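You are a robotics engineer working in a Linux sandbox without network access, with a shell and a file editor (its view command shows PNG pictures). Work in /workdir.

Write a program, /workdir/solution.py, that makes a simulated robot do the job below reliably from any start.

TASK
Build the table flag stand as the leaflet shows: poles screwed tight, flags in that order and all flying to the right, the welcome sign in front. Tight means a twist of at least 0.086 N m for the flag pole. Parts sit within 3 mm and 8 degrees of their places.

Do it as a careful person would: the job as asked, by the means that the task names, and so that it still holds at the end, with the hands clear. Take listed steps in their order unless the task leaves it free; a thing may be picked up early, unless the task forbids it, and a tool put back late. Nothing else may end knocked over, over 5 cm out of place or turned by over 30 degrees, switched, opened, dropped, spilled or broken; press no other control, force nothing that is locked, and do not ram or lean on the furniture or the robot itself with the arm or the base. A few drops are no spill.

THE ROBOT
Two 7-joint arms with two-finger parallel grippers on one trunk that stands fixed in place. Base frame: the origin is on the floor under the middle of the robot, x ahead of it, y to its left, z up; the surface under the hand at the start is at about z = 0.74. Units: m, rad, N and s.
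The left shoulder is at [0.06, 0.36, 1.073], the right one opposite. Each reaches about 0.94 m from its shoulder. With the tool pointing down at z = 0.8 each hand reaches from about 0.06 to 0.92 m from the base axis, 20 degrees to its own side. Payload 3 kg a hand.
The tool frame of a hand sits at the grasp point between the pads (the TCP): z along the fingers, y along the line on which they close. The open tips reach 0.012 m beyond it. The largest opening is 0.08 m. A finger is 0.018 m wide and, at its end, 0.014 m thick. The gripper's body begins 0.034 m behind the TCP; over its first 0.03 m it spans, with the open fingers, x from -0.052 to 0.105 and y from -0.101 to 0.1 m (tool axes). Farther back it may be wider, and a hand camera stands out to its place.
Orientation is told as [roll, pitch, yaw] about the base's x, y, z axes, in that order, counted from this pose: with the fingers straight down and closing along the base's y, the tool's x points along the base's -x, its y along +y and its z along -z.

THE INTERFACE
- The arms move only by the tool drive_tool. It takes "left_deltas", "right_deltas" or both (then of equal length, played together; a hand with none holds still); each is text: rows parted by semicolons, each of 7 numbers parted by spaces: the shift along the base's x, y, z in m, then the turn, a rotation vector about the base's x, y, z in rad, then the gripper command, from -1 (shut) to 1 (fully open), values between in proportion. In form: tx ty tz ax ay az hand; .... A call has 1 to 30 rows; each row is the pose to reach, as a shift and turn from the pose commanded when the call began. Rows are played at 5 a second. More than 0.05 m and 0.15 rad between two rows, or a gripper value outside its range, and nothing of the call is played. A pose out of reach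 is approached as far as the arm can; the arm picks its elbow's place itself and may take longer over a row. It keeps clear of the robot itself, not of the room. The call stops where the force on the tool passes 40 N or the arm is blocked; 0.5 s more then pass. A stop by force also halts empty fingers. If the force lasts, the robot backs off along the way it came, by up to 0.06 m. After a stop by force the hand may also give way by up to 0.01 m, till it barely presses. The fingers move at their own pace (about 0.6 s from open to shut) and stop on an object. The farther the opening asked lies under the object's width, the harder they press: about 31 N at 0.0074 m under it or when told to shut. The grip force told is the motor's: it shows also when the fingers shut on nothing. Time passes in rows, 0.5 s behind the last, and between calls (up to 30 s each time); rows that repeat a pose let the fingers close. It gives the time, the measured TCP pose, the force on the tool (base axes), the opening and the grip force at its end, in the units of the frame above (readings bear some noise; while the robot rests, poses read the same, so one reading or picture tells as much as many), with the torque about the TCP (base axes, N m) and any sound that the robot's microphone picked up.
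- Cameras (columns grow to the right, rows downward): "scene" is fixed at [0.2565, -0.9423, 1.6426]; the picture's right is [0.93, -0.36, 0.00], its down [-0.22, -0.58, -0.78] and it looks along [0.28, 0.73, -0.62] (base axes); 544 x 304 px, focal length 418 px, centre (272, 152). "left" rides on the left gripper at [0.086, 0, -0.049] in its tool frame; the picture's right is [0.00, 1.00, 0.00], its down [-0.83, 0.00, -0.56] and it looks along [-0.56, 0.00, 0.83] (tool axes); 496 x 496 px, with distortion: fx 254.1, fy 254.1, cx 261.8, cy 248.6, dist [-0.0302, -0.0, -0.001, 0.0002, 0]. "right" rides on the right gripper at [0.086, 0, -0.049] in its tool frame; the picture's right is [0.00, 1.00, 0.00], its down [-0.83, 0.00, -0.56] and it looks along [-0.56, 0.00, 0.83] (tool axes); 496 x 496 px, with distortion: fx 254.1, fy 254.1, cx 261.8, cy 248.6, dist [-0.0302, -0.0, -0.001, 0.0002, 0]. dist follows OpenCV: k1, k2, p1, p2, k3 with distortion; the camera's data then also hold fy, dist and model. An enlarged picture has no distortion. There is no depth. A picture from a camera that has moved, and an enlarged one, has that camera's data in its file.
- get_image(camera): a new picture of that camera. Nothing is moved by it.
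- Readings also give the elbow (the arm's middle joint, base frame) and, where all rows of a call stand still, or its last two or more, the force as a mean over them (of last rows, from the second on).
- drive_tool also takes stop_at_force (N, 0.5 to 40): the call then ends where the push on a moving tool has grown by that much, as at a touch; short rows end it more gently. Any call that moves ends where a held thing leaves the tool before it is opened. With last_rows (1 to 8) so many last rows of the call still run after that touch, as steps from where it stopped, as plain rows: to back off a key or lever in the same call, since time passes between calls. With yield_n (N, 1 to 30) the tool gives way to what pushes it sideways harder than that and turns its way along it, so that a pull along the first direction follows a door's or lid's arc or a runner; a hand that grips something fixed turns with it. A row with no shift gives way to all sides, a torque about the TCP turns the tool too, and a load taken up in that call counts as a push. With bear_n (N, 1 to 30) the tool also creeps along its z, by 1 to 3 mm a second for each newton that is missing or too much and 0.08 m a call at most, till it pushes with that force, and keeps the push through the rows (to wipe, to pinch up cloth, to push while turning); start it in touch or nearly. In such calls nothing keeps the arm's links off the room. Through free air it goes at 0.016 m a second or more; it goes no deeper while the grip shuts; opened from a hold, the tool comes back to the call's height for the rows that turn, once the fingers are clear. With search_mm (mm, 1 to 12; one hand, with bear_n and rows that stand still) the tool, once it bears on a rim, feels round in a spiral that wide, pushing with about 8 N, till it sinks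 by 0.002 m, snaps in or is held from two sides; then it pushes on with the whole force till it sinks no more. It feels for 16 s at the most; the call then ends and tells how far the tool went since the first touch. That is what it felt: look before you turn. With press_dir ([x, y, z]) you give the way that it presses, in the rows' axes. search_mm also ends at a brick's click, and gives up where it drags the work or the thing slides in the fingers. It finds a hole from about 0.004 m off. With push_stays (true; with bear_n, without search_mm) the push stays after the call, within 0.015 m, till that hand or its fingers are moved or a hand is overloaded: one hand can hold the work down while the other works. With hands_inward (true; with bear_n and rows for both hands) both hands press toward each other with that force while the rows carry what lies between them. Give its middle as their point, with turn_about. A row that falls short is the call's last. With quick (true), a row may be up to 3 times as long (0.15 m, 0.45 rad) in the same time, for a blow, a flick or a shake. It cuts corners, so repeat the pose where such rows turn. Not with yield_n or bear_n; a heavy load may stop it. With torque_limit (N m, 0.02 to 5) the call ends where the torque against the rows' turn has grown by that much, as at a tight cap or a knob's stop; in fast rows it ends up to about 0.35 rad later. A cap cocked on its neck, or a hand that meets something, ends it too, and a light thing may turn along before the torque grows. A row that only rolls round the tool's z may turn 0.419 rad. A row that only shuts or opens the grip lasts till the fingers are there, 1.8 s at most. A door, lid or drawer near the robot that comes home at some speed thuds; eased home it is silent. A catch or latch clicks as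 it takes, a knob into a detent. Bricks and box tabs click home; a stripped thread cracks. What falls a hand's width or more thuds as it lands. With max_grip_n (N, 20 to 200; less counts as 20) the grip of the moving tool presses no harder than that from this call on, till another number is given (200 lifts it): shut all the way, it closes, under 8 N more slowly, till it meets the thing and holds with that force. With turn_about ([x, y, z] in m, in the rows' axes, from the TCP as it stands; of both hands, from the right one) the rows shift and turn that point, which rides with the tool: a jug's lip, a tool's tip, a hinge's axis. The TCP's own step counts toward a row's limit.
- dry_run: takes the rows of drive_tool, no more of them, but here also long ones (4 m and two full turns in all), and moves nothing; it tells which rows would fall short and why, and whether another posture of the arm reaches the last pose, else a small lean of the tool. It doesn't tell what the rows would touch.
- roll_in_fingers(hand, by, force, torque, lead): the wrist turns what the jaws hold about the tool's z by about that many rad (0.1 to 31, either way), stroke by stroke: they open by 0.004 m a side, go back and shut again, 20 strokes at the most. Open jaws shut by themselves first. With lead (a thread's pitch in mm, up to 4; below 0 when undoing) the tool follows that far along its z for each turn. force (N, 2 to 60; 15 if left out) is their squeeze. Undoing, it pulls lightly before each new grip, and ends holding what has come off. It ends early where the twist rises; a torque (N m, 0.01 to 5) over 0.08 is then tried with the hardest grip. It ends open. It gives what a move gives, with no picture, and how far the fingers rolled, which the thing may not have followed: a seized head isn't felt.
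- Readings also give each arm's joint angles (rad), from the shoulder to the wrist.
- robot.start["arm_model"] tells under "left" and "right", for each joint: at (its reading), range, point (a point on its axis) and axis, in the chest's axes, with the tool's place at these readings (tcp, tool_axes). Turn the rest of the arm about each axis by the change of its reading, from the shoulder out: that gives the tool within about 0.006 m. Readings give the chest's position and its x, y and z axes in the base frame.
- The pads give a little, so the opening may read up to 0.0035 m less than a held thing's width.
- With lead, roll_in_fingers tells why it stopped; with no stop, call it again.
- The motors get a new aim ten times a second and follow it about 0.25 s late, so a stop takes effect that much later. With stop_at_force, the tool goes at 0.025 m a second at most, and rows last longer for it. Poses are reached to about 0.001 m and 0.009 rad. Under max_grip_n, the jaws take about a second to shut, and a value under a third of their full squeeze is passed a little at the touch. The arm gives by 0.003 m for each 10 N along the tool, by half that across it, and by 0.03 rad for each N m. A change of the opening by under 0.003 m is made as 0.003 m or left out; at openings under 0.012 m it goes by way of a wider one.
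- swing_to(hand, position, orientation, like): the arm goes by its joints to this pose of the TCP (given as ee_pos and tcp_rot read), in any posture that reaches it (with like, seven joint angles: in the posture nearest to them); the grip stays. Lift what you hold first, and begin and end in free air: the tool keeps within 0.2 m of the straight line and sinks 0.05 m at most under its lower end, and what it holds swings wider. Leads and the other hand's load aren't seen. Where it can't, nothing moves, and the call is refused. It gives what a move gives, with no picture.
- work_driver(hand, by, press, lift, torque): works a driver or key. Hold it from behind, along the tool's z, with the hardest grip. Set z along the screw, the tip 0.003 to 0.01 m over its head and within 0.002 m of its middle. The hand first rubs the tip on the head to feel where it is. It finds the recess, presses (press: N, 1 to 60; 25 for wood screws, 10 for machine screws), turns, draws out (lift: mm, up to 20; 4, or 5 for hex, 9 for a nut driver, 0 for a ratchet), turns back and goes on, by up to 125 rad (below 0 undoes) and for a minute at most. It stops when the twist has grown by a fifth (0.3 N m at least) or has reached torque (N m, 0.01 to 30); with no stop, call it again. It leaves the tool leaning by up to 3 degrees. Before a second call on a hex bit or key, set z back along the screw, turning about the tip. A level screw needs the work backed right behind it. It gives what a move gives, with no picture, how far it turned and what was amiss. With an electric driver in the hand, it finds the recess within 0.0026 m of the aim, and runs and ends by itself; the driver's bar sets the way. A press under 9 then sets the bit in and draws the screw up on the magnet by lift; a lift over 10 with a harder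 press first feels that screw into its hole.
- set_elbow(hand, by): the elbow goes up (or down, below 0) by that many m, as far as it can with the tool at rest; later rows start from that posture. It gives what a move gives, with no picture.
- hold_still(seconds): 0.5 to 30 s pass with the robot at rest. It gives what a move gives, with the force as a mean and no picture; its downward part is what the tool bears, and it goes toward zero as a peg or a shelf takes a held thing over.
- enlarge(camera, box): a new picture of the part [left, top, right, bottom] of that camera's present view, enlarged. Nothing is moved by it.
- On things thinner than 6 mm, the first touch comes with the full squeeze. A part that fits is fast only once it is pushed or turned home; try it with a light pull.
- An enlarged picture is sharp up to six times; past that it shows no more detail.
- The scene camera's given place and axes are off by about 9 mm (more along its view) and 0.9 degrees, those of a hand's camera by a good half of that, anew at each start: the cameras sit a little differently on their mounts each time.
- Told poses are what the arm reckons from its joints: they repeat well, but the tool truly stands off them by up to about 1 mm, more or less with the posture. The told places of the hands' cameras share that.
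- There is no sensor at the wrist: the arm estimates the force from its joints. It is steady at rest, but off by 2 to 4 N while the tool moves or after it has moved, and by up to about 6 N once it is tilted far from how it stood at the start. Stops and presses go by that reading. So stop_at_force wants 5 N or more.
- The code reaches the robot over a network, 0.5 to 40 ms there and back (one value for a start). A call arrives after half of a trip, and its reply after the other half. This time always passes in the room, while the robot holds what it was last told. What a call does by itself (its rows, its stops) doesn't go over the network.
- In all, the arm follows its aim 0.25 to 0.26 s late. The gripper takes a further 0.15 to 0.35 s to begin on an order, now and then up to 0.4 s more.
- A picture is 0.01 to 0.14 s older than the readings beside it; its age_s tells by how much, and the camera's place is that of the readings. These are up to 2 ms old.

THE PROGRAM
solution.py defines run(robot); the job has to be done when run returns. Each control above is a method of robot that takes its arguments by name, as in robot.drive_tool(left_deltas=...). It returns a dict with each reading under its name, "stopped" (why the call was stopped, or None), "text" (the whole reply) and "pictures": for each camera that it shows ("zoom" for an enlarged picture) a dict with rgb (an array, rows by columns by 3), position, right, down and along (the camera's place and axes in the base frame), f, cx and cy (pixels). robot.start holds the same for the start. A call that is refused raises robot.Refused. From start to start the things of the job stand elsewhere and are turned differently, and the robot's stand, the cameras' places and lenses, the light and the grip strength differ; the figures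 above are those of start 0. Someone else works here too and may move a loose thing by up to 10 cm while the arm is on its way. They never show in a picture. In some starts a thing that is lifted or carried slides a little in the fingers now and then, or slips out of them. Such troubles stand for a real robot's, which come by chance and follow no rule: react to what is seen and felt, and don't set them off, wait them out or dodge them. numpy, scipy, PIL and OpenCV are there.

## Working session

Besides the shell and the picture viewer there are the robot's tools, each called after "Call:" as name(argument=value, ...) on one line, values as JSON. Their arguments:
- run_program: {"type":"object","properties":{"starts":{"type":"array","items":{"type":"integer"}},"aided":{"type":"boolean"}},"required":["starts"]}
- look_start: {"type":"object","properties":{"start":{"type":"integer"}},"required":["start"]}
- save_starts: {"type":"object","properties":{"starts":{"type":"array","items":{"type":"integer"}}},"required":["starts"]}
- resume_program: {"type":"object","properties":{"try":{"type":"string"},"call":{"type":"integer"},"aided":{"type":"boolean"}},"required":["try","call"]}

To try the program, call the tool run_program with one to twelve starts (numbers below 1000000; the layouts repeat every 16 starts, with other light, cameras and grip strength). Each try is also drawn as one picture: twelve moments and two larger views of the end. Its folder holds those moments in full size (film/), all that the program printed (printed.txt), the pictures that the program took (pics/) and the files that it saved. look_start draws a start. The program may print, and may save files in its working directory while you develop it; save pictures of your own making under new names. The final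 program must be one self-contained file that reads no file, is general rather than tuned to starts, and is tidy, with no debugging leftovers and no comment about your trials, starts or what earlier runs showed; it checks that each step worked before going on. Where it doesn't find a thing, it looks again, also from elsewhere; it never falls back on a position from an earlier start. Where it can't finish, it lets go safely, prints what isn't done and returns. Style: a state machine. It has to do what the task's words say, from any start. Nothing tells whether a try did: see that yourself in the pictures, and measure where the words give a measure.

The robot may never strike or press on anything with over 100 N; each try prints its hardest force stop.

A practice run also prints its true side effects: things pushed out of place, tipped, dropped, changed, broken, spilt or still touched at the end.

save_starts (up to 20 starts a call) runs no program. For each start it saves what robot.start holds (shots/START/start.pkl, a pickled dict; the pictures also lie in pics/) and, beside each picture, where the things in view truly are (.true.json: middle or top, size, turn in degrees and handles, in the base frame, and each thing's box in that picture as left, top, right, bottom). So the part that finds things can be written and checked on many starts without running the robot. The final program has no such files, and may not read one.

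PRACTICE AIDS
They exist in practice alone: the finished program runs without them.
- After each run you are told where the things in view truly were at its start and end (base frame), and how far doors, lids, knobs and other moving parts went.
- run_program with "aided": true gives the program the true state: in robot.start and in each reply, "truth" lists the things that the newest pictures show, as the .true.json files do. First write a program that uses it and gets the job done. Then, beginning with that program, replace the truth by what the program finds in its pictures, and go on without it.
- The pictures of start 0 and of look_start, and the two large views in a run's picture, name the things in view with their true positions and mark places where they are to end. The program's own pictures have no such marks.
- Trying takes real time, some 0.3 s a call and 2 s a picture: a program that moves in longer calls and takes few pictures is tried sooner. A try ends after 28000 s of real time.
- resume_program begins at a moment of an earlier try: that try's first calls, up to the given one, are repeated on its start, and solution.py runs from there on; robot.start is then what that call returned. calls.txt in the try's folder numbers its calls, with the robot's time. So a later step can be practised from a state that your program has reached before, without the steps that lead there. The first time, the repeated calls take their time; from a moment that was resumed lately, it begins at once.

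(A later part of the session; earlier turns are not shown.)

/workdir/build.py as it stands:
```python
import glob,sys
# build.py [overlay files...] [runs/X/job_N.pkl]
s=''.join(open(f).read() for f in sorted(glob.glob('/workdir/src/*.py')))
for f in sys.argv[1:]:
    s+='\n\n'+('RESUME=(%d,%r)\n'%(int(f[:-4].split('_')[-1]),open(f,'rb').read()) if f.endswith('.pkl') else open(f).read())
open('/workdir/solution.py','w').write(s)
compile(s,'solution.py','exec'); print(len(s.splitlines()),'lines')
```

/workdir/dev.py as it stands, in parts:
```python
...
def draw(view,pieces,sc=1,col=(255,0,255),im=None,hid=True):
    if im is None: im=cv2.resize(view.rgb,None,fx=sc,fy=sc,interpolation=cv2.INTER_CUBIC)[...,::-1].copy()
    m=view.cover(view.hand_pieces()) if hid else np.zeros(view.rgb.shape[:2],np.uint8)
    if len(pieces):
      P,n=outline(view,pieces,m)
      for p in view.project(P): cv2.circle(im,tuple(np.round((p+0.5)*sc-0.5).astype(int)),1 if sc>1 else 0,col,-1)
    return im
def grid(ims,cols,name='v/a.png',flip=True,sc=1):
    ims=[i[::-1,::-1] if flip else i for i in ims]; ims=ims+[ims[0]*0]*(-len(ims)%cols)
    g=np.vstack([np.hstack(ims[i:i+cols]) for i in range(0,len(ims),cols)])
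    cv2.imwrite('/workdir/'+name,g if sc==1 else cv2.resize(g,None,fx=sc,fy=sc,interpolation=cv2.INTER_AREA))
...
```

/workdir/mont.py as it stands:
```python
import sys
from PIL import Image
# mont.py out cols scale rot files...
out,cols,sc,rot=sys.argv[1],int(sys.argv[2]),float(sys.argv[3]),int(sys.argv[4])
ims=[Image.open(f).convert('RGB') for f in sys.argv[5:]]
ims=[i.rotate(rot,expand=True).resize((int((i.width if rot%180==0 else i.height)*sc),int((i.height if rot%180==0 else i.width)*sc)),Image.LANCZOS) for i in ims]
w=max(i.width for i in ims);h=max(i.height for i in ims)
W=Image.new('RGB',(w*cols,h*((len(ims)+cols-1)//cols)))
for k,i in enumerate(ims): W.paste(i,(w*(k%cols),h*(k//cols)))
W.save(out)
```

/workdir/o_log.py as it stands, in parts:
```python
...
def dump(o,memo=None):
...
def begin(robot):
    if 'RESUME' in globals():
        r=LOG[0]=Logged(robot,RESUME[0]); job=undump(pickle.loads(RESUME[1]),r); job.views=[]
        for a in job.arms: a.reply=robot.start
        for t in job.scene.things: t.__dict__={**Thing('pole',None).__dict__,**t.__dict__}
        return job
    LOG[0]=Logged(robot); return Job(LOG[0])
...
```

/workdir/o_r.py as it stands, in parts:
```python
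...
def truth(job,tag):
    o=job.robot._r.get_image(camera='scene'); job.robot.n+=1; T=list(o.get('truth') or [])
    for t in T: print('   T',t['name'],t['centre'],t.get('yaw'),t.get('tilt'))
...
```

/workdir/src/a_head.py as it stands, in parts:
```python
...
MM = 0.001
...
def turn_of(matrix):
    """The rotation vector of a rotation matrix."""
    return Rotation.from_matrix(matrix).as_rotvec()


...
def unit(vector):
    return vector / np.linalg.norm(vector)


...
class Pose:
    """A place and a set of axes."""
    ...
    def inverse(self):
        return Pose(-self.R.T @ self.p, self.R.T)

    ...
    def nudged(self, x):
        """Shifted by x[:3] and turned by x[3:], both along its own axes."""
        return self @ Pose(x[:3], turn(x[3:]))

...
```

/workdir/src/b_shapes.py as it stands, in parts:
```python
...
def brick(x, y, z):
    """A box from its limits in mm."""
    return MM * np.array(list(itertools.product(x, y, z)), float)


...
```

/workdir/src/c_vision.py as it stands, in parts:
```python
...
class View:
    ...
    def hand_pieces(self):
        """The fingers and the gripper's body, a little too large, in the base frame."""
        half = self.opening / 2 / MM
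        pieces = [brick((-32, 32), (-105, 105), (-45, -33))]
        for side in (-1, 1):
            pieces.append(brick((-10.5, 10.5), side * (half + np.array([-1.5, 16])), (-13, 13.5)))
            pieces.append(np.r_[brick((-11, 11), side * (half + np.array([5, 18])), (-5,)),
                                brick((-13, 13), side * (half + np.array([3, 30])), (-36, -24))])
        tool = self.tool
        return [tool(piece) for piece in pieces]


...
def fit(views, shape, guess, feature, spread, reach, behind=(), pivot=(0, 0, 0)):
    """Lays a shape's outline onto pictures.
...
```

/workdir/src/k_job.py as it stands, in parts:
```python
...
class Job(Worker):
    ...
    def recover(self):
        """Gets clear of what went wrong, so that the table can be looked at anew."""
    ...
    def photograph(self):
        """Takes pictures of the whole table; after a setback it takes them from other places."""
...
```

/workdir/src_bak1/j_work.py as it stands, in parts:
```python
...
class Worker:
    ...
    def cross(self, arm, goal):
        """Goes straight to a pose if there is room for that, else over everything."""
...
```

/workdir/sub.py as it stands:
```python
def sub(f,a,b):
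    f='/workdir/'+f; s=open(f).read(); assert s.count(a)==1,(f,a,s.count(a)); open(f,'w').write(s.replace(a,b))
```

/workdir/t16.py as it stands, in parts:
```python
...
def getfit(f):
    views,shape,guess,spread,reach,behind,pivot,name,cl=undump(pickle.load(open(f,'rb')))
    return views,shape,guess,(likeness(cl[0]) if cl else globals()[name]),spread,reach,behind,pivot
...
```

View /workdir/v/a.png

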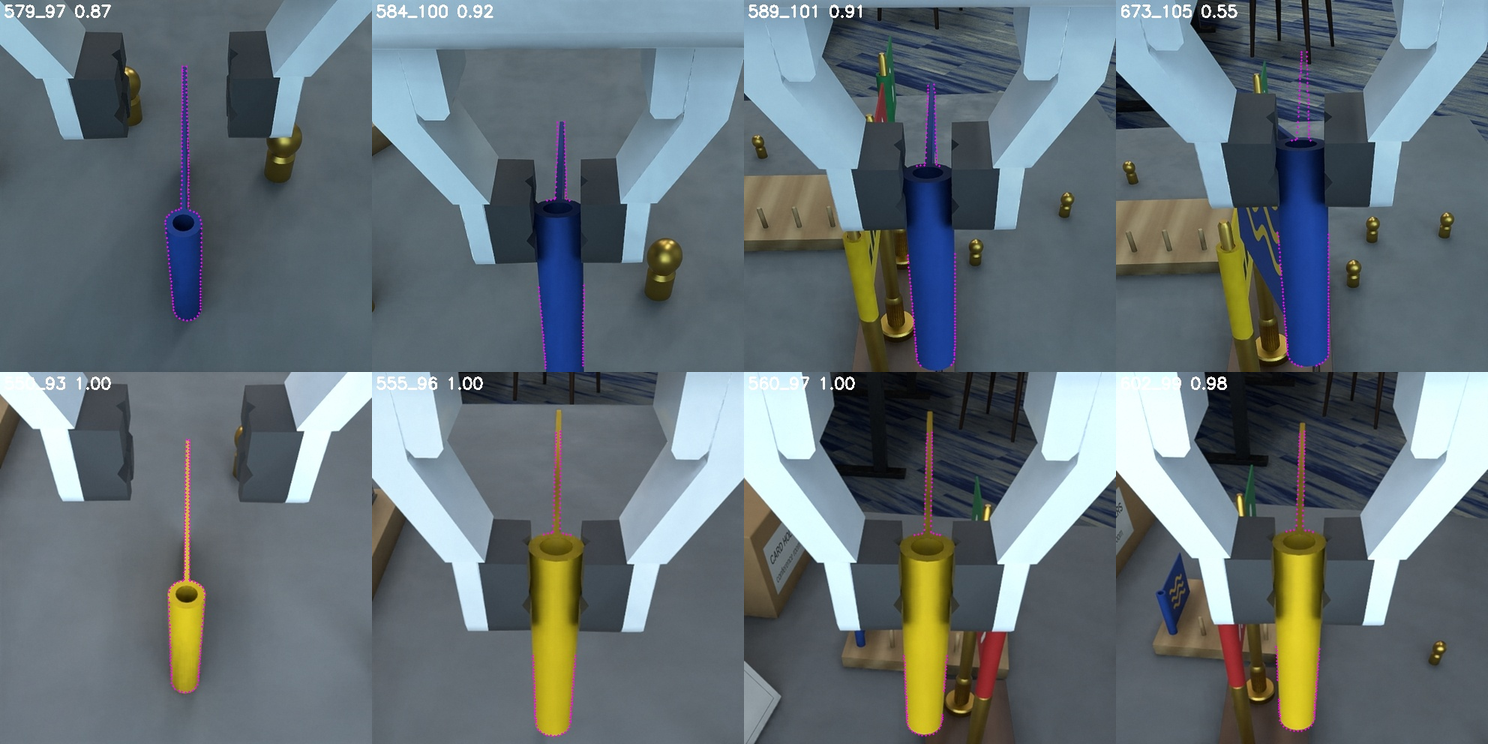

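```bash
cd /workdir && for s in 0 1 2 3 5 7 8 9 10 11 13 14; do python - <<EOF
import re
o=[]
for l in open('runs/036_start$s/printed.txt'):
    m=re.match(r'== (\d+) TAKE t(\d+) w\d+ (\w+)',l)
    if m: o.append(m.group(3)[:2])
    if l.startswith('!!') and 'slipped' in l: o[-1]=o[-1].upper()+'!'
print($s,len(o),' '.join(o))
EOF
done; ls runs/036_start11/ | grep -v fit_; ls runs/036_start11/film; python mont.py v/a.png 2 1.0 0 runs/036_start11/film/*end*  runs/036_start1/film/*end* 2>&1 | tail -1
```

```text
0 6 ro ro ro ro fi FI!
1 10 ro ro RO! ro ro fi po po po PO!
2 5 ro ro ro ro FI!
3 11 ro ro ro RO! ro fi po po po po gr
5 8 ro ro ro ro ro fi fi PO!
7 5 ro ro ro ro FI!
8 8 ro RO! ro RO! ro ro fi PO!
9 17 ro ro RO! ro ro ro fi po po po po gr re re ye ye ye
10 15 ro ro ro RO! ro RO! ro fi po po po po gr gr re
11 12 ro ro ro ro ro fi fi po po po po GR!
13 18 ro ro ro RO! RO! ro ro fi fi po po po po gr re ye bl bl
14 19 ro ro ro ro fi fi po po po po gr re ye bl fi fi fi fi si
calls.txt
film
film.png
job_078.pkl
job_089.pkl
job_103.pkl
job_115.pkl
job_125.pkl
job_136.pkl
job_150.pkl
job_170.pkl
job_183.pkl
job_195.pkl
job_216.pkl
job_237.pkl
job_249.pkl
job_262.pkl
job_278.pkl
job_288.pkl
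job_299.pkl
job_314.pkl
job_323.pkl
job_336.pkl
job_358.pkl
job_367.pkl
job_382.pkl
job_399.pkl
job_410.pkl
job_413.pkl
pics
printed.txt
solution.py
survey_028.pkl
00_0s.png
01_37s.png
02_62s.png
03_102s.png
04_154s.png
05_221s.png
06_277s.png
07_392s.png
08_626s.png
09_959s.png
10_1092s.png
11_1197s.png
FileNotFoundError: [Errno 2] No such file or directory: 'runs/036_start11/film/*end*'
```

```bash
cd /workdir && cat > o_y.py <<'EOF'
def run(robot):
    job=begin(robot); job.recover(); job.photograph()
    pickle.dump(dump((job.views,job.scene)),open('survey_x.pkl','wb'))
    truth(job,'')
    print(' '*2500)
EOF
python build.py o_log.py o_r.py o_y.py runs/036_start11/job_413.pkl
```

```text
2088 lines
```

Call:
resume_program(try="036_start11", call=413, aided=true)

```text
start 11: the program ran to its end; ended at 1232 s after 30 calls; force stops 0; side effects: none; picture: runs/037_start11/film.png
truly, at the start (base frame, m): weighted flag base middle [0.56, 0.063, 0.764], turned -89.0 degrees; rosette middle [0.731, 0.229, 0.744], turned 168.0 degrees; table flag middle [0.822, -0.231, 0.784], turned -89.0 degrees; ball finial middle [0.636, -0.424, 0.755], turned 104.0 degrees; rosette middle [0.846, -0.048, 0.744], turned -87.0 degrees; table flag middle [0.782, -0.232, 0.784], turned -89.0 degrees; ball finial middle [0.522, -0.202, 0.755], turned -57.0 degrees; rosette middle [0.664, 0.102, 0.744], turned 152.0 degrees; table flag middle [0.742, -0.233, 0.784], turned -89.0 degrees; ball finial middle [0.475, -0.017, 0.755], turned 73.0 degrees; rosette middle [0.453, 0.089, 0.744], turned 102.0 degrees; table flag middle [0.702, -0.233, 0.784], turned -89.0 degrees; ball finial middle [0.644, -0.038, 0.755], turned -89.0 degrees; welcome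 sign middle [0.657, -0.24, 0.764], turned -89.0 degrees; flag pole middle [0.624, 0.392, 0.839], turned 84.0 degrees; flag pole middle [0.693, 0.385, 0.839], turned 84.0 degrees
truly, at the end (base frame, m): weighted flag base middle [0.559, 0.062, 0.764], turned -90.0 degrees; rosette middle [0.567, 0.111, 0.774], turned 143.0 degrees; table flag middle [0.822, -0.231, 0.784], turned -89.0 degrees; ball finial middle [0.636, -0.424, 0.755], turned 104.0 degrees; rosette middle [0.567, 0.212, 0.774], turned 154.0 degrees; table flag middle [0.782, -0.232, 0.784], turned -89.0 degrees; ball finial middle [0.381, 0.0, 0.755], turned 18.0 degrees; rosette middle [0.568, -0.089, 0.774], turned -83.0 degrees; table flag middle [0.742, -0.233, 0.784], turned -89.0 degrees; ball finial middle [0.475, -0.017, 0.755], turned 73.0 degrees; rosette middle [0.568, 0.012, 0.774], turned 53.0 degrees; table flag middle [0.616, -0.156, 0.758], turned -110.0 degrees; ball finial middle [0.44, 0.06, 0.755], turned 1.0 degrees; welcome sign middle [0.657, -0.24, 0.764], turned -89.0 degrees; flag pole middle [0.568, -0.088, 0.871], turned 29.0 degrees; flag pole middle [0.567, 0.212, 0.871], turned 58.0 degrees
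```

```bash
cd /workdir && ls runs/037_start11/pics; python mont.py v/a.png 4 0.8 180 $(ls runs/037_start11/pics/*zoom.png | tail -8); tail -25 runs/037_start11/printed.txt | cut -c1-200
```

```text
466_scene.json
466_scene.png
472_zoom.json
472_zoom.png
475_zoom.json
475_zoom.png
478_zoom.json
478_zoom.png
481_zoom.json
481_zoom.png
486_zoom.json
486_zoom.png
489_zoom.json
489_zoom.png
492_zoom.json
492_zoom.png
495_zoom.json
495_zoom.png
496_scene.json
496_scene.png
   T weighted flag base [0.559, 0.062, 0.764] -90.0 0
   T rosette [0.567, 0.111, 0.774] 143.0 0
   T table flag [0.822, -0.231, 0.784] -89.0 0
   T ball finial [0.636, -0.424, 0.755] 104.0 0
   T rosette [0.567, 0.212, 0.774] 154.0 0
   T table flag [0.782, -0.232, 0.784] -89.0 0
   T ball finial [0.381, 0.0, 0.755] 18.0 0
   T rosette [0.568, -0.089, 0.774] -83.0 0
   T table flag [0.742, -0.233, 0.784] -89.0 0
   T ball finial [0.475, -0.017, 0.755] 73.0 0
   T rosette [0.568, 0.012, 0.774] 53.0 0
   T table flag [0.616, -0.156, 0.758] -110.0 57
   T ball finial [0.44, 0.06, 0.755] 1.0 0
   T welcome sign [0.657, -0.24, 0.764] -89.0 0
   T flag pole [0.568, -0.088, 0.871] 29.0 0
   T flag pole [0.567, 0.212, 0.871] 58.0 0
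                                                                                                                                                                                                        
```

View /workdir/v/a.png

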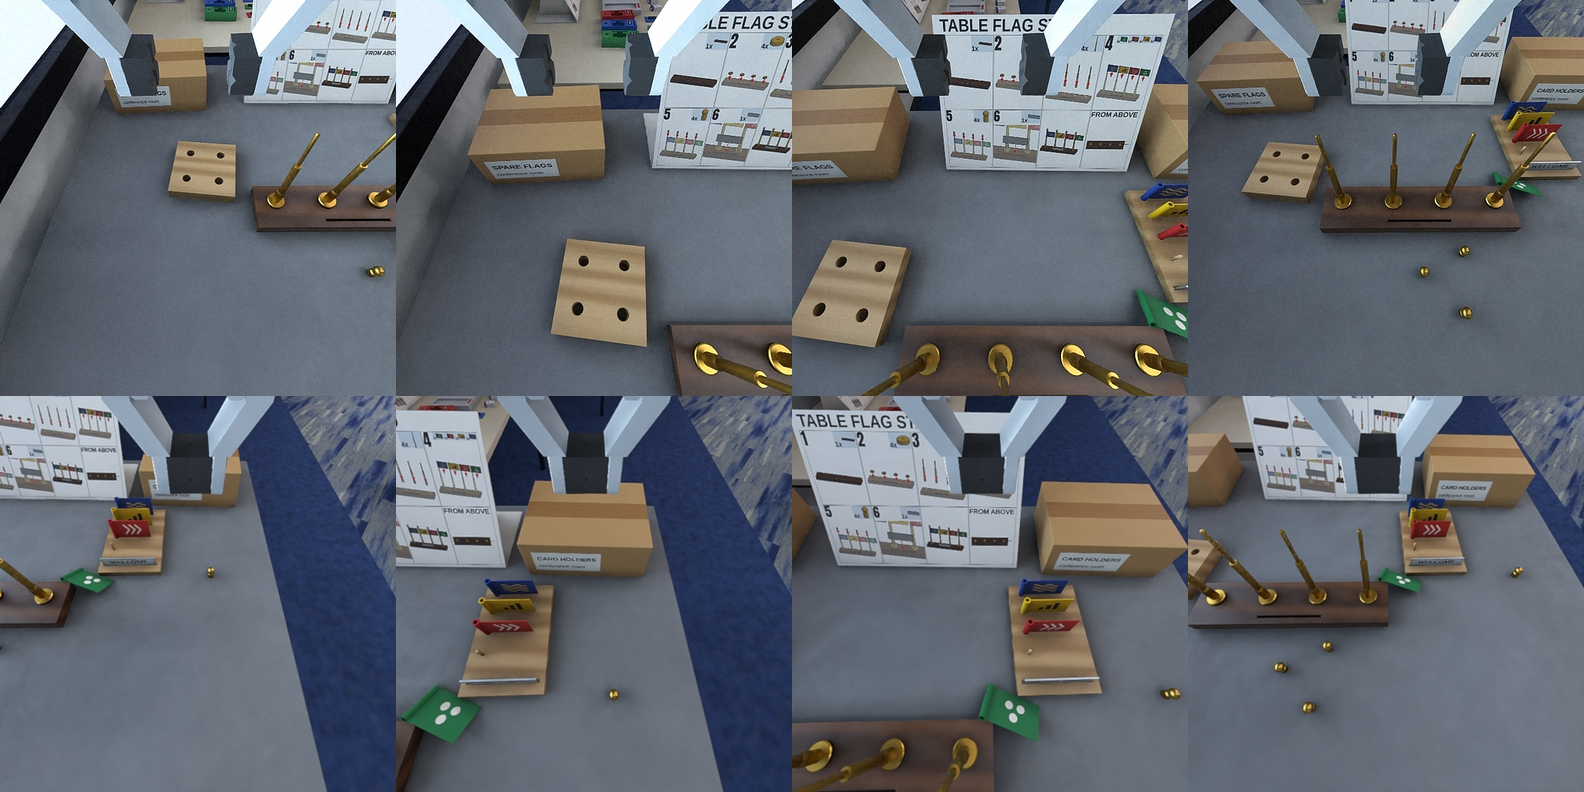

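```bash
cd /workdir && grep -h '   T ' runs/03[46]_start*/printed.txt | awk '$NF!=0' | sort | uniq -c | sort -rn | head -20; grep -n -B12 -A8 'MEND' runs/036_start14/printed.txt | grep -v '   [TB] ' | cut -c1-200 | sed -n '20,70p'; grep -n -B10 -A1 '!!.*thread' runs/036_start1/printed.txt | cut -c1-330;  grep -n -B5 -A1 '!!' runs/036_start5/printed.txt | cut -c1-330; grep -n -B7 -A1 '!! 486' runs/036_start9/printed.txt | cut -c1-230
```

```text
      3    T table flag [0.378, 0.057, 0.921] 101.0 1
      2    T table flag [0.628, 0.268, 0.921] -93.0 1
      2    T table flag [0.621, 0.168, 0.922] -94.0 1
      1    T welcome sign [0.507, 0.063, 0.778] -22.0 5
      1    T table flag [0.72, 0.002, 0.798] 4.0 1
      1    T table flag [0.715, -0.017, 0.799] -26.0 1
      1    T table flag [0.697, 0.029, 0.921] -21.0 1
      1    T table flag [0.673, -0.078, 0.922] -85.0 1
      1    T table flag [0.655, 0.12, 0.967] -85.0 5
      1    T table flag [0.654, 0.121, 0.958] -85.0 3
      1    T table flag [0.648, 0.366, 0.973] -73.0 10
      1    T table flag [0.646, -0.022, 0.799] -147.0 1
      1    T table flag [0.644, 0.366, 0.973] -78.0 9
      1    T table flag [0.634, 0.365, 0.972] -93.0 8
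      1    T table flag [0.628, 0.268, 0.922] -93.0 1
      1    T table flag [0.616, 0.068, 0.922] -93.0 1
      1    T table flag [0.616, 0.068, 0.921] -93.0 1
      1    T table flag [0.611, -0.159, 0.762] -102.0 58
      1    T table flag [0.603, 0.064, 0.921] -24.0 1
      1    T table flag [0.557, 0.373, 0.921] 67.0 1
308-== 619 CHECK t1502 w1950
309-  fit_620_113 q0.72 d[ 0.96 -0.03 -0.06] r[ 0.  0. -0.]
310-  fit_620_114 q0.89 d[-0.37  0.24  2.38] r[-11.  -3.  -0.]
311-check sign 4 2.4 -0.0
312:== 620 MEND t1502 w1951
313:!! 620 MEND: no arm can take hold of the sign ['regrasp']
314-   text: ["left joints allow a turn about the tool's z of: [4.712, -2.094]"] [[0.913, 0.632, 0.0, 1.841, -0.775, 1.344, 0.984], [-0.674, -0.541, -0.002, 2.475, 0.0, 1.206, -0.675]]
--
381-== 661 CHOOSE t1568 w2006
382-== 661 REVISIT t1568 w2006
383-== 666 CHECK t1578 w2012
384-  fit_667_126 q0.98 d[-0.17 -0.82  1.71] r[ 0. -0. 21.]
385-  fit_667_127 q0.31 d[ 0.09 -0.74  1.01] r[ 0.  0. 52.]
386-  fit_667_128 q0.32 d[-0.15 -0.75  1.19] r[  0.  -0. -27.]
387-check flag 0 1.4 0.8
388-== 667 CHOOSE t1578 w2013
389-== 667 FINISH t1578 w2013
390-The flag stand is built.
391-
392-                                                                                                                                                                                                    
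393:SUM 669 17 w2016 ['351 TIGHTEN pole: there is no room to tighten a pole', '379 MEND pole', '620 MEND sign', '620 MEND sign: no arm can take hold of the sign']
28-== 121 CHECK t205 w251
29-  fit_122_9 q0.98 d[-0.05 -0.49 -0.37] r[0. 0. 0.]
30-check rosette 2 -0.4 0.0
31-== 122 CHOOSE t205 w252
32-== 122 TAKE t205 w253 rosette 1 left 1.4 
33-  fit_126_10 q0.96 d[ 3.37  0.63 -0.03] r[ 0.  0. -0.]
34-  #128 drive l n4 {'stop_at_force': 9} p[815.7, 215.1, 754.0] F[-0.8, -0.7, 1.3] T[0.29, 0.06, -0.01] op50.2 g0  
35-  fit_131_11 q1.00 d[-0.46 -0.09 -0.07] r[-1. -0. -0.]
36-== 131 FIT t220 w268
37-  #132 drive l n13  p[810.5, 215.8, 1049.8] F[-0.3, 0.0, 0.0] T[0.16, 0.2, 0.06] op0.0 g18 stopped in row 12 (left hand): the held thing left the tool; {'heard': 'thud'}
38:!! 132 FIT: the part has slipped out of the left hand ['thread_on', 'line_up', 'travel', 'swing_over', 'play', 'call']
39-   text: ["left joints allow a turn about the tool's z of: [3.491, -2.443]", 'heard: thud', 'stopped in row 12 (left hand): the held thing left the tool; the commanded pose is now the measured one'] [[0.175, 0.799, 0.028, 0.927, -0.017, 1.415, -0.323], [-0.67, -0.543, -0.005, 2.477, -0.002, 1.206, -0.67]]
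--
143-  #302 drive l n9 {'stop_at_force': 9} p[808.4, 410.1, 915.3] F[-0.7, 0.4, 2.2] T[0.15, 0.04, 0.01] op26.4 g0  
144-  fit_305_37 q0.96 d[-0.73 -0.12  0.32] r[ 1.  9. -0.]
145-== 305 FIT t771 w946
146-  fit_310_38 q0.95 d[ 1.69 -0.01 -0.91] r[ -1. -17.   0.]
147-  fit_310_39 q1.00 d[ 0.12  0.54 -0.  ] r[-0. -0.  0.]
148-  #312 drive l n8 {'stop_at_force': 7} p[623.3, 199.5, 952.6] F[-0.6, -0.6, 2.3] T[0.07, 0.28, 0.07] op5.6 g21 stopped in row 8 (left hand): the force on the tool changed  
149-  #313 roll_ l n1 {'by': 31, 'force': 30, 'torque': 0.1, 'lead': 1.0} p[623.2, 199.8, 948.3] F[0.4, -0.4, 1.6] T[0.24, 0.26, 0.09] op12.7 g0  {'fingers rolled': 17.977, 'strokes': 7}
150-  #314 roll_ l n1 {'by': 31, 'force': 30, 'torque': 0.1, 'lead': 1.0} p[622.4, 199.3, 947.4] F[0.3, 0.2, 2.2] T[0.17, 0.2, 0.0] op12.7 g0  {'fingers rolled': 12.339, 'strokes': 6}
151-  #315 roll_ l n1 {'by': 31, 'force': 30, 'torque': 0.1, 'lead': 1.0} p[621.5, 200.1, 947.3] F[0.6, -0.4, 0.6] T[0.25, 0.15, -0.02] op12.7 g0  {'fingers rolled': 13.561, 'strokes': 8}
152-  #316 roll_ l n1 {'by': 31, 'force': 30, 'torque': 0.1, 'lead': 1.0} p[623.0, 199.6, 947.0] F[0.0, 0.7, 0.7] T[0.18, 0.09, 0.01] op12.7 g0  {'fingers rolled': 8.482, 'strokes': 8}
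153:!! 316 FIT: the pole does not run down its thread ['drive_home', 'spin']
154-   text: ['fingers rolled: 8.482', 'strokes: 8'] [[-0.127, 0.286, 0.419, 2.061, -0.152, 0.826, -1.902], [-0.658, -0.541, -0.016, 2.475, -0.009, 1.208, -0.668]]
--
197-  #355 roll_ l n1 {'by': 31, 'force': 30, 'torque': 0.1, 'lead': 1.0} p[623.3, 199.7, 948.6] F[0.6, 0.3, 0.3] T[0.1, 0.3, -0.02] op12.7 g0 the twist at the wrist rose to the torque asked for {'fingers rolled': 1.815, 'strokes': 4}
198-== 357 TIGHTEN t1121 w1457
199-  fit_365_41 q0.82 d[-0.85 -0.82 -2.4 ] r[-2. -3. -0.]
200-== 375 CHOOSE t1151 w1499
201-== 375 TAKE t1151 w1500 pole 0 left 0.2 
202-  fit_379_42 q1.00 d[-0.18  2.28  0.08] r[ 3.  7. -0.]
203-  #381 drive l n10 {'stop_at_force': 9} p[809.5, 480.2, 915.5] F[0.4, 0.7, 2.6] T[0.16, 0.26, 0.06] op26.4 g0  
204-  fit_384_43 q0.94 d[-0.12 -0.01  0.34] r[ 1.  7. -0.]
205-== 384 FIT t1168 w1520
206-  #385 drive l n10  p[797.4, 478.1, 1029.5] F[1.0, -0.4, 1.0] T[0.28, 0.23, -0.1] op0.0 g15 stopped in row 4 (left hand): the held thing left the tool;  
207:!! 385 FIT: the part has slipped out of the left hand ['thread_on', 'line_up', 'travel', 'swing_over', 'play', 'call']
208-   text: ["left joints allow a turn about the tool's z of: [3.142, -2.967]", 'stopped in row 4 (left hand): the held thing left the tool; the commanded pose is now the measured one'] [[-0.138, 0.698, -0.033, 1.152, 0.021, 1.288, -0.686], [-0.67, -0.541, -0.003, 2.475, -0.002, 1.208, -0.674]]
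78-  fit_215_28 q0.96 d[ 1.08 -0.48  0.01] r[-0. -0. -0.]
79-  #217 drive l n7 {'stop_at_force': 9} p[686.2, 148.3, 763.2] F[0.0, 0.6, 3.0] T[-0.01, 0.04, 0.21] op32.1 g0  
80-  fit_220_29 q1.00 d[ 0.11 -0.1  -0.58] r[ 7. 14.  0.]
81-== 220 PUT_DOWN t380 w431
82-  fit_224_30 q1.00 d[ 0.09  0.01 -0.2 ] r[ 0. 10.  0.]
83:!! 226 PUT_DOWN: the left arm did not arrive (it fell short) ['put_down', 'move', 'follow']
84-   text: ["left joints allow a turn about the tool's z of: [4.538, -2.618]"] [[0.888, 0.585, 0.019, 2.124, -0.042, 0.405, 0.154], [-0.674, -0.539, 0.0, 2.475, 0.002, 1.208, -0.674]]
--
121-   B finial  None [0.518, -0.092, 0.74] 0 
122-   B finial  None [0.735, -0.14, 0.74] 0 
123-== 255 CHOOSE t426 w501
124-== 255 PUT_DOWN t426 w501
125-  fit_261_31 q0.23 d[-0.18 -0.06 -2.24] r[ -8. -26.   0.]
126:!! 261 PUT_DOWN: the finial has shifted in the fingers ['put_down', 'check_load']
127-   text: ["left joints allow a turn about the tool's z of: [3.142, -4.014]"] [[0.866, 0.536, 0.038, 2.135, 0.016, 0.459, -1.213], [-0.675, -0.541, 0.002, 2.473, -0.002, 1.21, -0.672]]
--
174-  fit_307_34 q0.99 d[-0.88  2.32  0.05] r[8. 1. 0.]
175-  #309 drive l n9 {'stop_at_force': 9} p[644.0, 546.1, 915.7] F[0.8, -0.3, 2.5] T[0.16, 0.12, 0.07] op25.9 g0  
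176-  fit_313_35 q0.93 d[-0.06 -0.13  0.07] r[-1.  2.  0.]
177-== 313 FIT t523 w617
178-  #314 drive l n10  p[643.4, 545.1, 1033.7] F[0.7, -1.4, 0.0] T[0.05, 0.1, -0.02] op0.0 g23 stopped in row 4 (left hand): the held thing left the tool;  
179:!! 314 FIT: the part has slipped out of the left hand ['thread_on', 'line_up', 'travel', 'swing_over', 'play', 'call']
180-   text: ["left joints allow a turn about the tool's z of: [2.269, -3.491]", 'stopped in row 4 (left hand): the held thing left the tool; the commanded pose is now the measured one'] [[-0.267, 0.223, -0.042, 1.874, 0.007, 1.044, -1.358], [-0.672, -0.539, 0.0, 2.473, -0.003, 1.208, -0.67]]
223-  fit_480_75 q0.44 d[-0.   -0.03  0.34] r[  0.  -0. -21.]
224-check flag 2 0.7 -0.0
225-== 480 CHOOSE t1298 w1696
226-== 480 TAKE t1298 w1697 yellow 1 right 2.0 fetch
227-  fit_486_76 q0.48 d[ 0.47  4.35 -0.02] r[  1.   0. -11.]
228-  fit_486_77 q0.24 d[ 0.93  1.95 -0.02] r[ 0.  0. 23.]
229-  fit_486_78 q0.37 d[ 0.47  1.8  -0.05] r[  1.   0. -46.]
230:!! 486 TAKE: a flag is not where it was expected ['take', 'grasp', 'sight', 'measure']
231-   text: ["right joints allow a turn about the tool's z of: [4.014, -2.618]"] [[-0.607, -0.606, 0.0, 2.522, 0.003, 1.225, -0.606], [0.038, 0.766, 0.188, 1.534, 0.414, 0.82, -1.684]]
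```

```bash
cd /workdir && sed -n '220,228p' runs/036_start5/calls.txt | cut -c1-600; python mont.py v/a.png 4 0.75 0 runs/036_start5/fit_{224_30,261_31}.jpg runs/036_start9/fit_486_76.jpg runs/036_start14/fit_620_11{3,4}.jpg runs/036_start14/fit_667_126.jpg runs/036_start1/fit_365_41.jpg
```

```text
220 379.9 s enlarge
221 383.6 s drive_tool
222 385.9 s swing_to
223 389.2 s drive_tool
224 389.2 s enlarge
225 390.8 s drive_tool
226 391.7 s drive_tool
227 391.7 s get_image
228 393.2 s drive_tool
```

View /workdir/v/a.png

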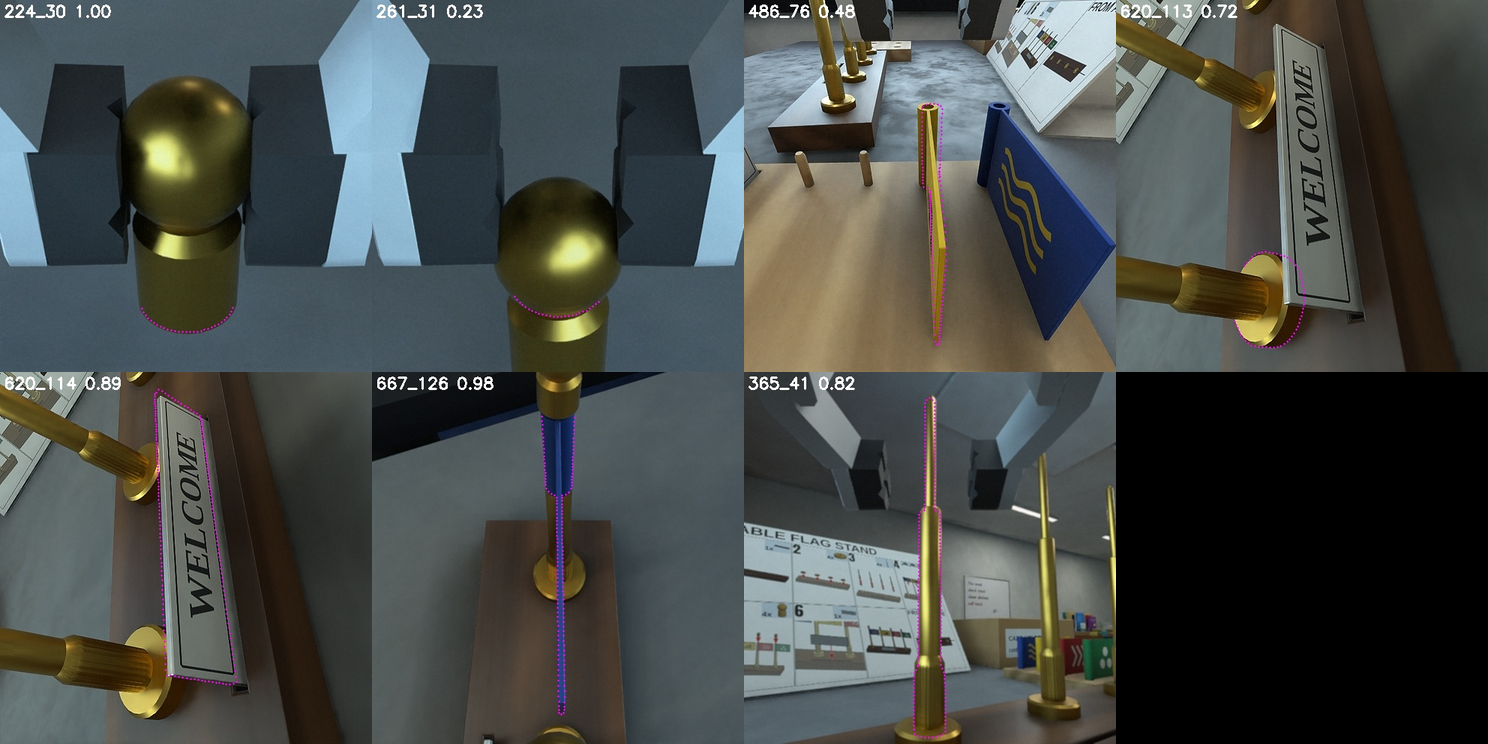

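```bash
cd /workdir && cat t16.py t27.py; nproc; cp -r src src_bak2
```

```text
from dev import *
exec(open('o_log.py').read().split('_fit=fit')[0]); exec('def dump'+open('o_log.py').read().split('def dump')[1].split('def checkpoint')[0])
def getfit(f):
    views,shape,guess,spread,reach,behind,pivot,name,cl=undump(pickle.load(open(f,'rb')))
    return views,shape,guess,(likeness(cl[0]) if cl else globals()[name]),spread,reach,behind,pivot
if __name__=='__main__':
  ims=[]
  for f in sorted(glob.glob('runs/02[12]_start4/fit_*.pkl')):
    a=list(getfit(f))
    if tuple(a[4])!=(2,0.3,2,30,30,0): continue
    o=[]
    for sp in ((2,0.3,2,30,30,0),(0.4,0.3,3,15,15,0),(0.2,0.2,3,8,8,0)):
        a[4]=sp; p,q=fit(*a); d=a[2].inverse()@p; o.append('q%.2f %s'%(q,d([0,0,0.0228])*1000-(0,0,22.8)))
    print(f[-14:],*o,sep='   ')
    ims.append(cv2.imread(f[:-3]+'jpg'))
  grid(ims,5,flip=False,sc=0.75)
import re,sys,glob
# load checks: first fit after a TAKE's last line / first fit in FIT or PUT_DOWN
for f in sorted(glob.glob('runs/%s_start*/printed.txt'%sys.argv[1])):
    kind=None; out=[]; st=None; n=0
    for l in open(f):
        m=re.match(r'== (\d+) (\w+) t(\d+) w\d+ ?(\w*)',l)
        if m:
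            st=m[2]; n=0
            if st=='TAKE': kind=m[4]
        m=re.match(r'  fit_(\d+)_\d+ q([\d.]+) d\[(.*)\] r\[(.*)\]',l)
        if m and st in('FIT','PUT_DOWN'):
            n+=1
            if n==1:
                d=[float(x) for x in m[3].split()]; r=[float(x) for x in m[4].split()]
                out.append('%s:%s(%.1f,%.1f,%d)%s'%(m[1],kind[:3],d[0],d[2],r[1],'' if float(m[2])>.7 else 'q'+m[2]))
    print(f.split('/')[1][4:],*out)
2
```

```bash
cd /workdir && python - <<'EOF'
from sub import sub
sub('src/c_vision.py',"brick((-32, 32), (-105, 105), (-45, -33))","brick((-26, 26), (-105, 105), (-45, -33.5))")
EOF
cat > t28.py <<'EOF'
from t16 import *
ims=[]
for f in sorted(glob.glob('runs/036_start*/fit_*.pkl')):
    import os
    if int(f.split('_')[-2])<395: continue
    views,shape,tool,feature,spread,reach,behind,pivot=getfit(f)
    if tuple(spread)!=(2,0.3,2,5,30,5): continue
    z=unit(shape[0][36:].mean(0)-shape[0][:36].mean(0)); zw=tool.R@z
    side=unit(np.cross(tool.R[:,1],zw)); frame=Pose(tool.p,np.c_[side,np.cross(zw,side),zw])
    own=frame.inverse()@tool; sh=[own(p) for p in shape]
    droop=np.sign(sh[1].mean(0)[0])
    t=time.time(); R=[]
    for slide,pitch,yaw in itertools.product((0,6*MM),(0,0.15,0.3),(0,-0.06,0.06)):
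        g=frame.nudged([0,0,-slide,0,droop*pitch,yaw])
        p,q=fit(views,sh,g,feature,(0.5,0.3,4,5,80,40),6*MM,behind); R.append((q,p))
    o=[]
    for q,p in (R[0],max(R,key=lambda r:r[0])):
        d=frame.inverse()@p; o.append('q%.2f d%s r%s'%(q,d.p*1000,np.round(turn_of(d.R)*1000)))
    print(f[9:-4],len(views),int(droop),*o,'%.1fs'%(time.time()-t),sep='  ')
    if q<0.9 or abs(turn_of(d.R)[1])>0.04: ims.append(draw(views[-1],[p(x) for x in sh]))
grid(ims[:12],4,sc=0.75)
EOF
python t28.py
```

```text
start10/fit_573_57  1  -1  q0.99 d[ 0.08 -0.05 -1.44] r[ 4. -2.  0.]  q0.99 d[ 0.08 -0.05 -1.44] r[ 4. -2.  0.]  1.1s
start10/fit_577_58  1  -1  q1.00 d[ 0.01 -0.05  0.99] r[ 2.  9. -1.]  q1.00 d[ 0.01 -0.05  0.99] r[ 2.  9. -1.]  1.1s
start10/fit_595_65  1  -1  q1.00 d[ 0.17 -0.03  0.01] r[-6. -1.  3.]  q1.00 d[ 0.17 -0.03  0.01] r[-6. -1.  3.]  1.1s
start10/fit_600_66  2  -1  q1.00 d[0.02 0.16 0.01] r[-4.  1.  3.]  q1.00 d[0.02 0.16 0.01] r[-4.  1.  3.]  1.7s
start10/fit_621_74  1  -1  q1.00 d[-0.09 -0.07 -1.18] r[1. 3. 4.]  q1.00 d[-0.09 -0.07 -1.18] r[1. 3. 4.]  0.8s
start10/fit_625_75  1  -1  q0.89 d[-0.25 -0.03  0.73] r[ -1. -18.  56.]  q0.94 d[-0.32 -0.01  0.79] r[  0. -19.  57.]  0.8s
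start10/fit_660_76  1  -1  q0.27 d[ 0.23 -1.04  0.95] r[-15.   1.  32.]  q1.00 d[-0.31  0.03  0.77] r[ -1. -18.  61.]  0.7s
start10/fit_695_77  1  -1  q0.34 d[-0.19 -1.05  1.12] r[-12. -15.  41.]  q1.00 d[-0.29 -0.    0.78] r[ -0. -19.  65.]  0.7s
start11/fit_410_55  1  -1  q1.00 d[-0.6   0.01 -0.54] r[ 8. -9.  7.]  q1.00 d[-0.6   0.01 -0.54] r[ 8. -9.  7.]  0.8s
start13/fit_476_59  1  -1  q0.99 d[-0.66  0.07 -0.29] r[  2. -26.   7.]  q0.99 d[-0.66  0.07 -0.31] r[  2. -29.   7.]  0.8s
start13/fit_481_60  2  -1  q1.00 d[ 0.06 -0.06  0.96] r[ 1. 16. -0.]  q1.00 d[ 0.06 -0.06  0.96] r[ 1. 16. -0.]  1.3s
start13/fit_502_68  1  1  q0.89 d[-0.   -0.02  0.06] r[7. 2. 8.]  q0.90 d[ 0.07  0.01 -0.01] r[6. 2. 6.]  0.7s
start13/fit_507_69  2  1  q0.87 d[-0.06 -0.19 -0.02] r[ 3. -0.  6.]  q0.89 d[ 0.04 -0.15 -0.07] r[2. 1. 3.]  1.1s
start13/fit_526_77  1  1  q0.90 d[ 0.02 -0.17 -0.4 ] r[ 0. -2.  4.]  q0.94 d[ 0.09 -0.16 -0.47] r[ 0. -2.  4.]  0.8s
start13/fit_531_78  2  1  q0.99 d[ 0.   -0.05 -0.01] r[ 1.  1. -2.]  q1.00 d[ 0.01 -0.05 -0.02] r[ 1.  1. -2.]  1.4s
start13/fit_562_92  1  1  q0.87 d[-0.06  0.06 -1.51] r[ -6. -24.  -5.]  q0.87 d[-0.06  0.06 -1.51] r[ -6. -24.  -5.]  0.7s
start13/fit_566_93  1  1  q0.85 d[-0.04  0.03 -0.14] r[-1. -3. -2.]  q0.86 d[-0.03  0.02 -0.18] r[-1. -4. -2.]  0.6s
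start13/fit_584_100  1  1  q0.96 d[-0.13 -0.06 -5.59] r[ -1. 234.  11.]  q1.00 d[-0.87 -0.04 -5.06] r[ -3. 236.  12.]  0.8s
start13/fit_589_101  2  1  q0.83 d[ 0.12 -0.1  -0.65] r[-4. 58.  2.]  q0.86 d[ 0.16 -0.09 -0.1 ] r[-5. 70.  2.]  1.2s
start13/fit_633_103  2  1  q0.60 d[ 0.04  0.17 -0.24] r[-1. 41. -4.]  q0.78 d[ 1.16 -0.46  2.39] r[ -15.  123. -129.]  1.2s
start13/fit_673_105  2  1  q0.56 d[-0.04  0.13 -0.09] r[-0. 37.  2.]  q0.67 d[0.32 0.43 0.31] r[ 4. 58. 78.]  1.2s
start14/fit_419_52  1  -1  q0.80 d[-0.05 -0.02 -2.28] r[-3. -6.  6.]  q0.81 d[-0.03 -0.02 -2.31] r[-3. -4.  6.]  1.0s
start14/fit_424_53  2  -1  q0.76 d[-0.08  0.13  1.44] r[-7. 11.  2.]  q0.76 d[-0.08  0.13  1.44] r[-7. 11.  2.]  1.4s
start14/fit_439_61  1  -1  q0.84 d[ 0.17  0.18 -0.59] r[ 2.  4. -4.]  q0.84 d[ 0.17  0.18 -0.59] r[ 2.  4. -4.]  1.3s
start14/fit_444_62  2  -1  q0.75 d[ 0.1  -0.07 -0.1 ] r[-5. -2. -2.]  q0.75 d[ 0.1  -0.07 -0.1 ] r[-5. -2. -2.]  2.1s
start14/fit_464_70  1  -1  q0.82 d[ 0.28  0.07 -0.76] r[-6. -6.  3.]  q0.85 d[-0.02 -0.02 -6.13] r[   4. -102.  -11.]  1.4s
start14/fit_469_71  2  -1  q0.96 d[0.04 0.07 0.7 ] r[-4. 11.  2.]  q0.96 d[0.04 0.07 0.7 ] r[-4. 11.  2.]  2.2s
start14/fit_485_79  1  -1  q1.00 d[-0.03  0.18 -1.16] r[4. 3. 6.]  q1.00 d[-0.03  0.18 -1.16] r[4. 3. 6.]  1.4s
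start14/fit_490_80  2  -1  q0.65 d[ 0.17 -0.09  0.74] r[ 2. 13.  2.]  q0.65 d[ 0.17 -0.09  0.74] r[ 2. 13.  2.]  2.0s
start3/fit_407_49  1  -1  q0.94 d[-0.12 -0.04 -0.73] r[ 5.  0. -6.]  q0.94 d[-0.12 -0.04 -0.73] r[ 5.  0. -6.]  0.9s
start3/fit_411_50  1  -1  q0.48 d[-0.09  1.08  0.07] r[ 24. -12. -23.]  q0.88 d[-0.17  0.16 -0.3 ] r[ -3. -21. -56.]  0.8s
start3/fit_446_51  1  -1  q0.23 d[ 0.02  0.15 -0.18] r[ 5. 31. -4.]  q0.90 d[-0.22  0.12 -0.17] r[ -4. -21. -60.]  0.8s
start3/fit_481_52  1  -1  q0.29 d[0.   0.03 0.07] r[ 1.  4. -1.]  q0.96 d[-0.19  0.05  0.09] r[ -4. -22. -64.]  1.2s
start9/fit_421_53  1  -1  q0.86 d[-0.23 -0.17 -0.85] r[-5.  8.  3.]  q0.87 d[-0.24 -0.2  -0.84] r[-5.  5.  3.]  1.3s
start9/fit_426_54  2  -1  q0.85 d[-0.15  0.06 -0.16] r[  6. -22.   3.]  q0.85 d[-0.15  0.06 -0.16] r[  6. -22.   3.]  1.4s
start9/fit_446_62  1  -1  q0.90 d[-0.11 -0.15  0.66] r[-0.  4. -1.]  q0.90 d[-0.11 -0.15  0.66] r[-0.  4. -1.]  0.7s
start9/fit_450_63  1  -1  q0.84 d[-0.05 -0.02  0.23] r[ 0. -1. -0.]  q0.85 d[ 0.02 -0.04 -1.55] r[ -2. -31.  -1.]  0.7s
start9/fit_469_70  1  1  q1.00 d[-0.21 -0.06  0.16] r[-6. -3.  1.]  q1.00 d[-0.21 -0.06  0.16] r[-6. -3.  1.]  0.9s
start9/fit_474_71  2  1  q1.00 d[-0.08  0.03  0.05] r[-0. -0. -1.]  q1.00 d[-0.08  0.03  0.05] r[-0. -0. -1.]  1.7s
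start9/fit_533_88  1  1  q0.87 d[-0.02 -0.05  0.21] r[-3. -4. -0.]  q0.90 d[-0.03 -0.37 -1.61] r[ -4. -63. -41.]  0.7s
start9/fit_537_89  1  1  q0.90 d[-0.   -0.05  0.31] r[ 1.  3. -1.]  q0.90 d[-0.   -0.05  0.31] r[ 1.  3. -1.]  0.8s
start9/fit_555_96  1  1  q1.00 d[-0.16 -0.01  0.62] r[ 6.  3. -7.]  q1.00 d[-0.16 -0.01  0.62] r[ 6.  3. -7.]  0.7s
start9/fit_560_97  2  1  q0.99 d[-0.26 -0.02  0.05] r[-2.  2. -0.]  q1.00 d[-0.25 -0.04  0.04] r[-1.  2. -0.]  1.3s
start9/fit_602_99  2  1  q0.91 d[-0.2   0.01  0.05] r[-3. 35. -3.]  q0.94 d[ 0.72  0.   -0.43] r[-3. 48. -3.]  1.3s
```

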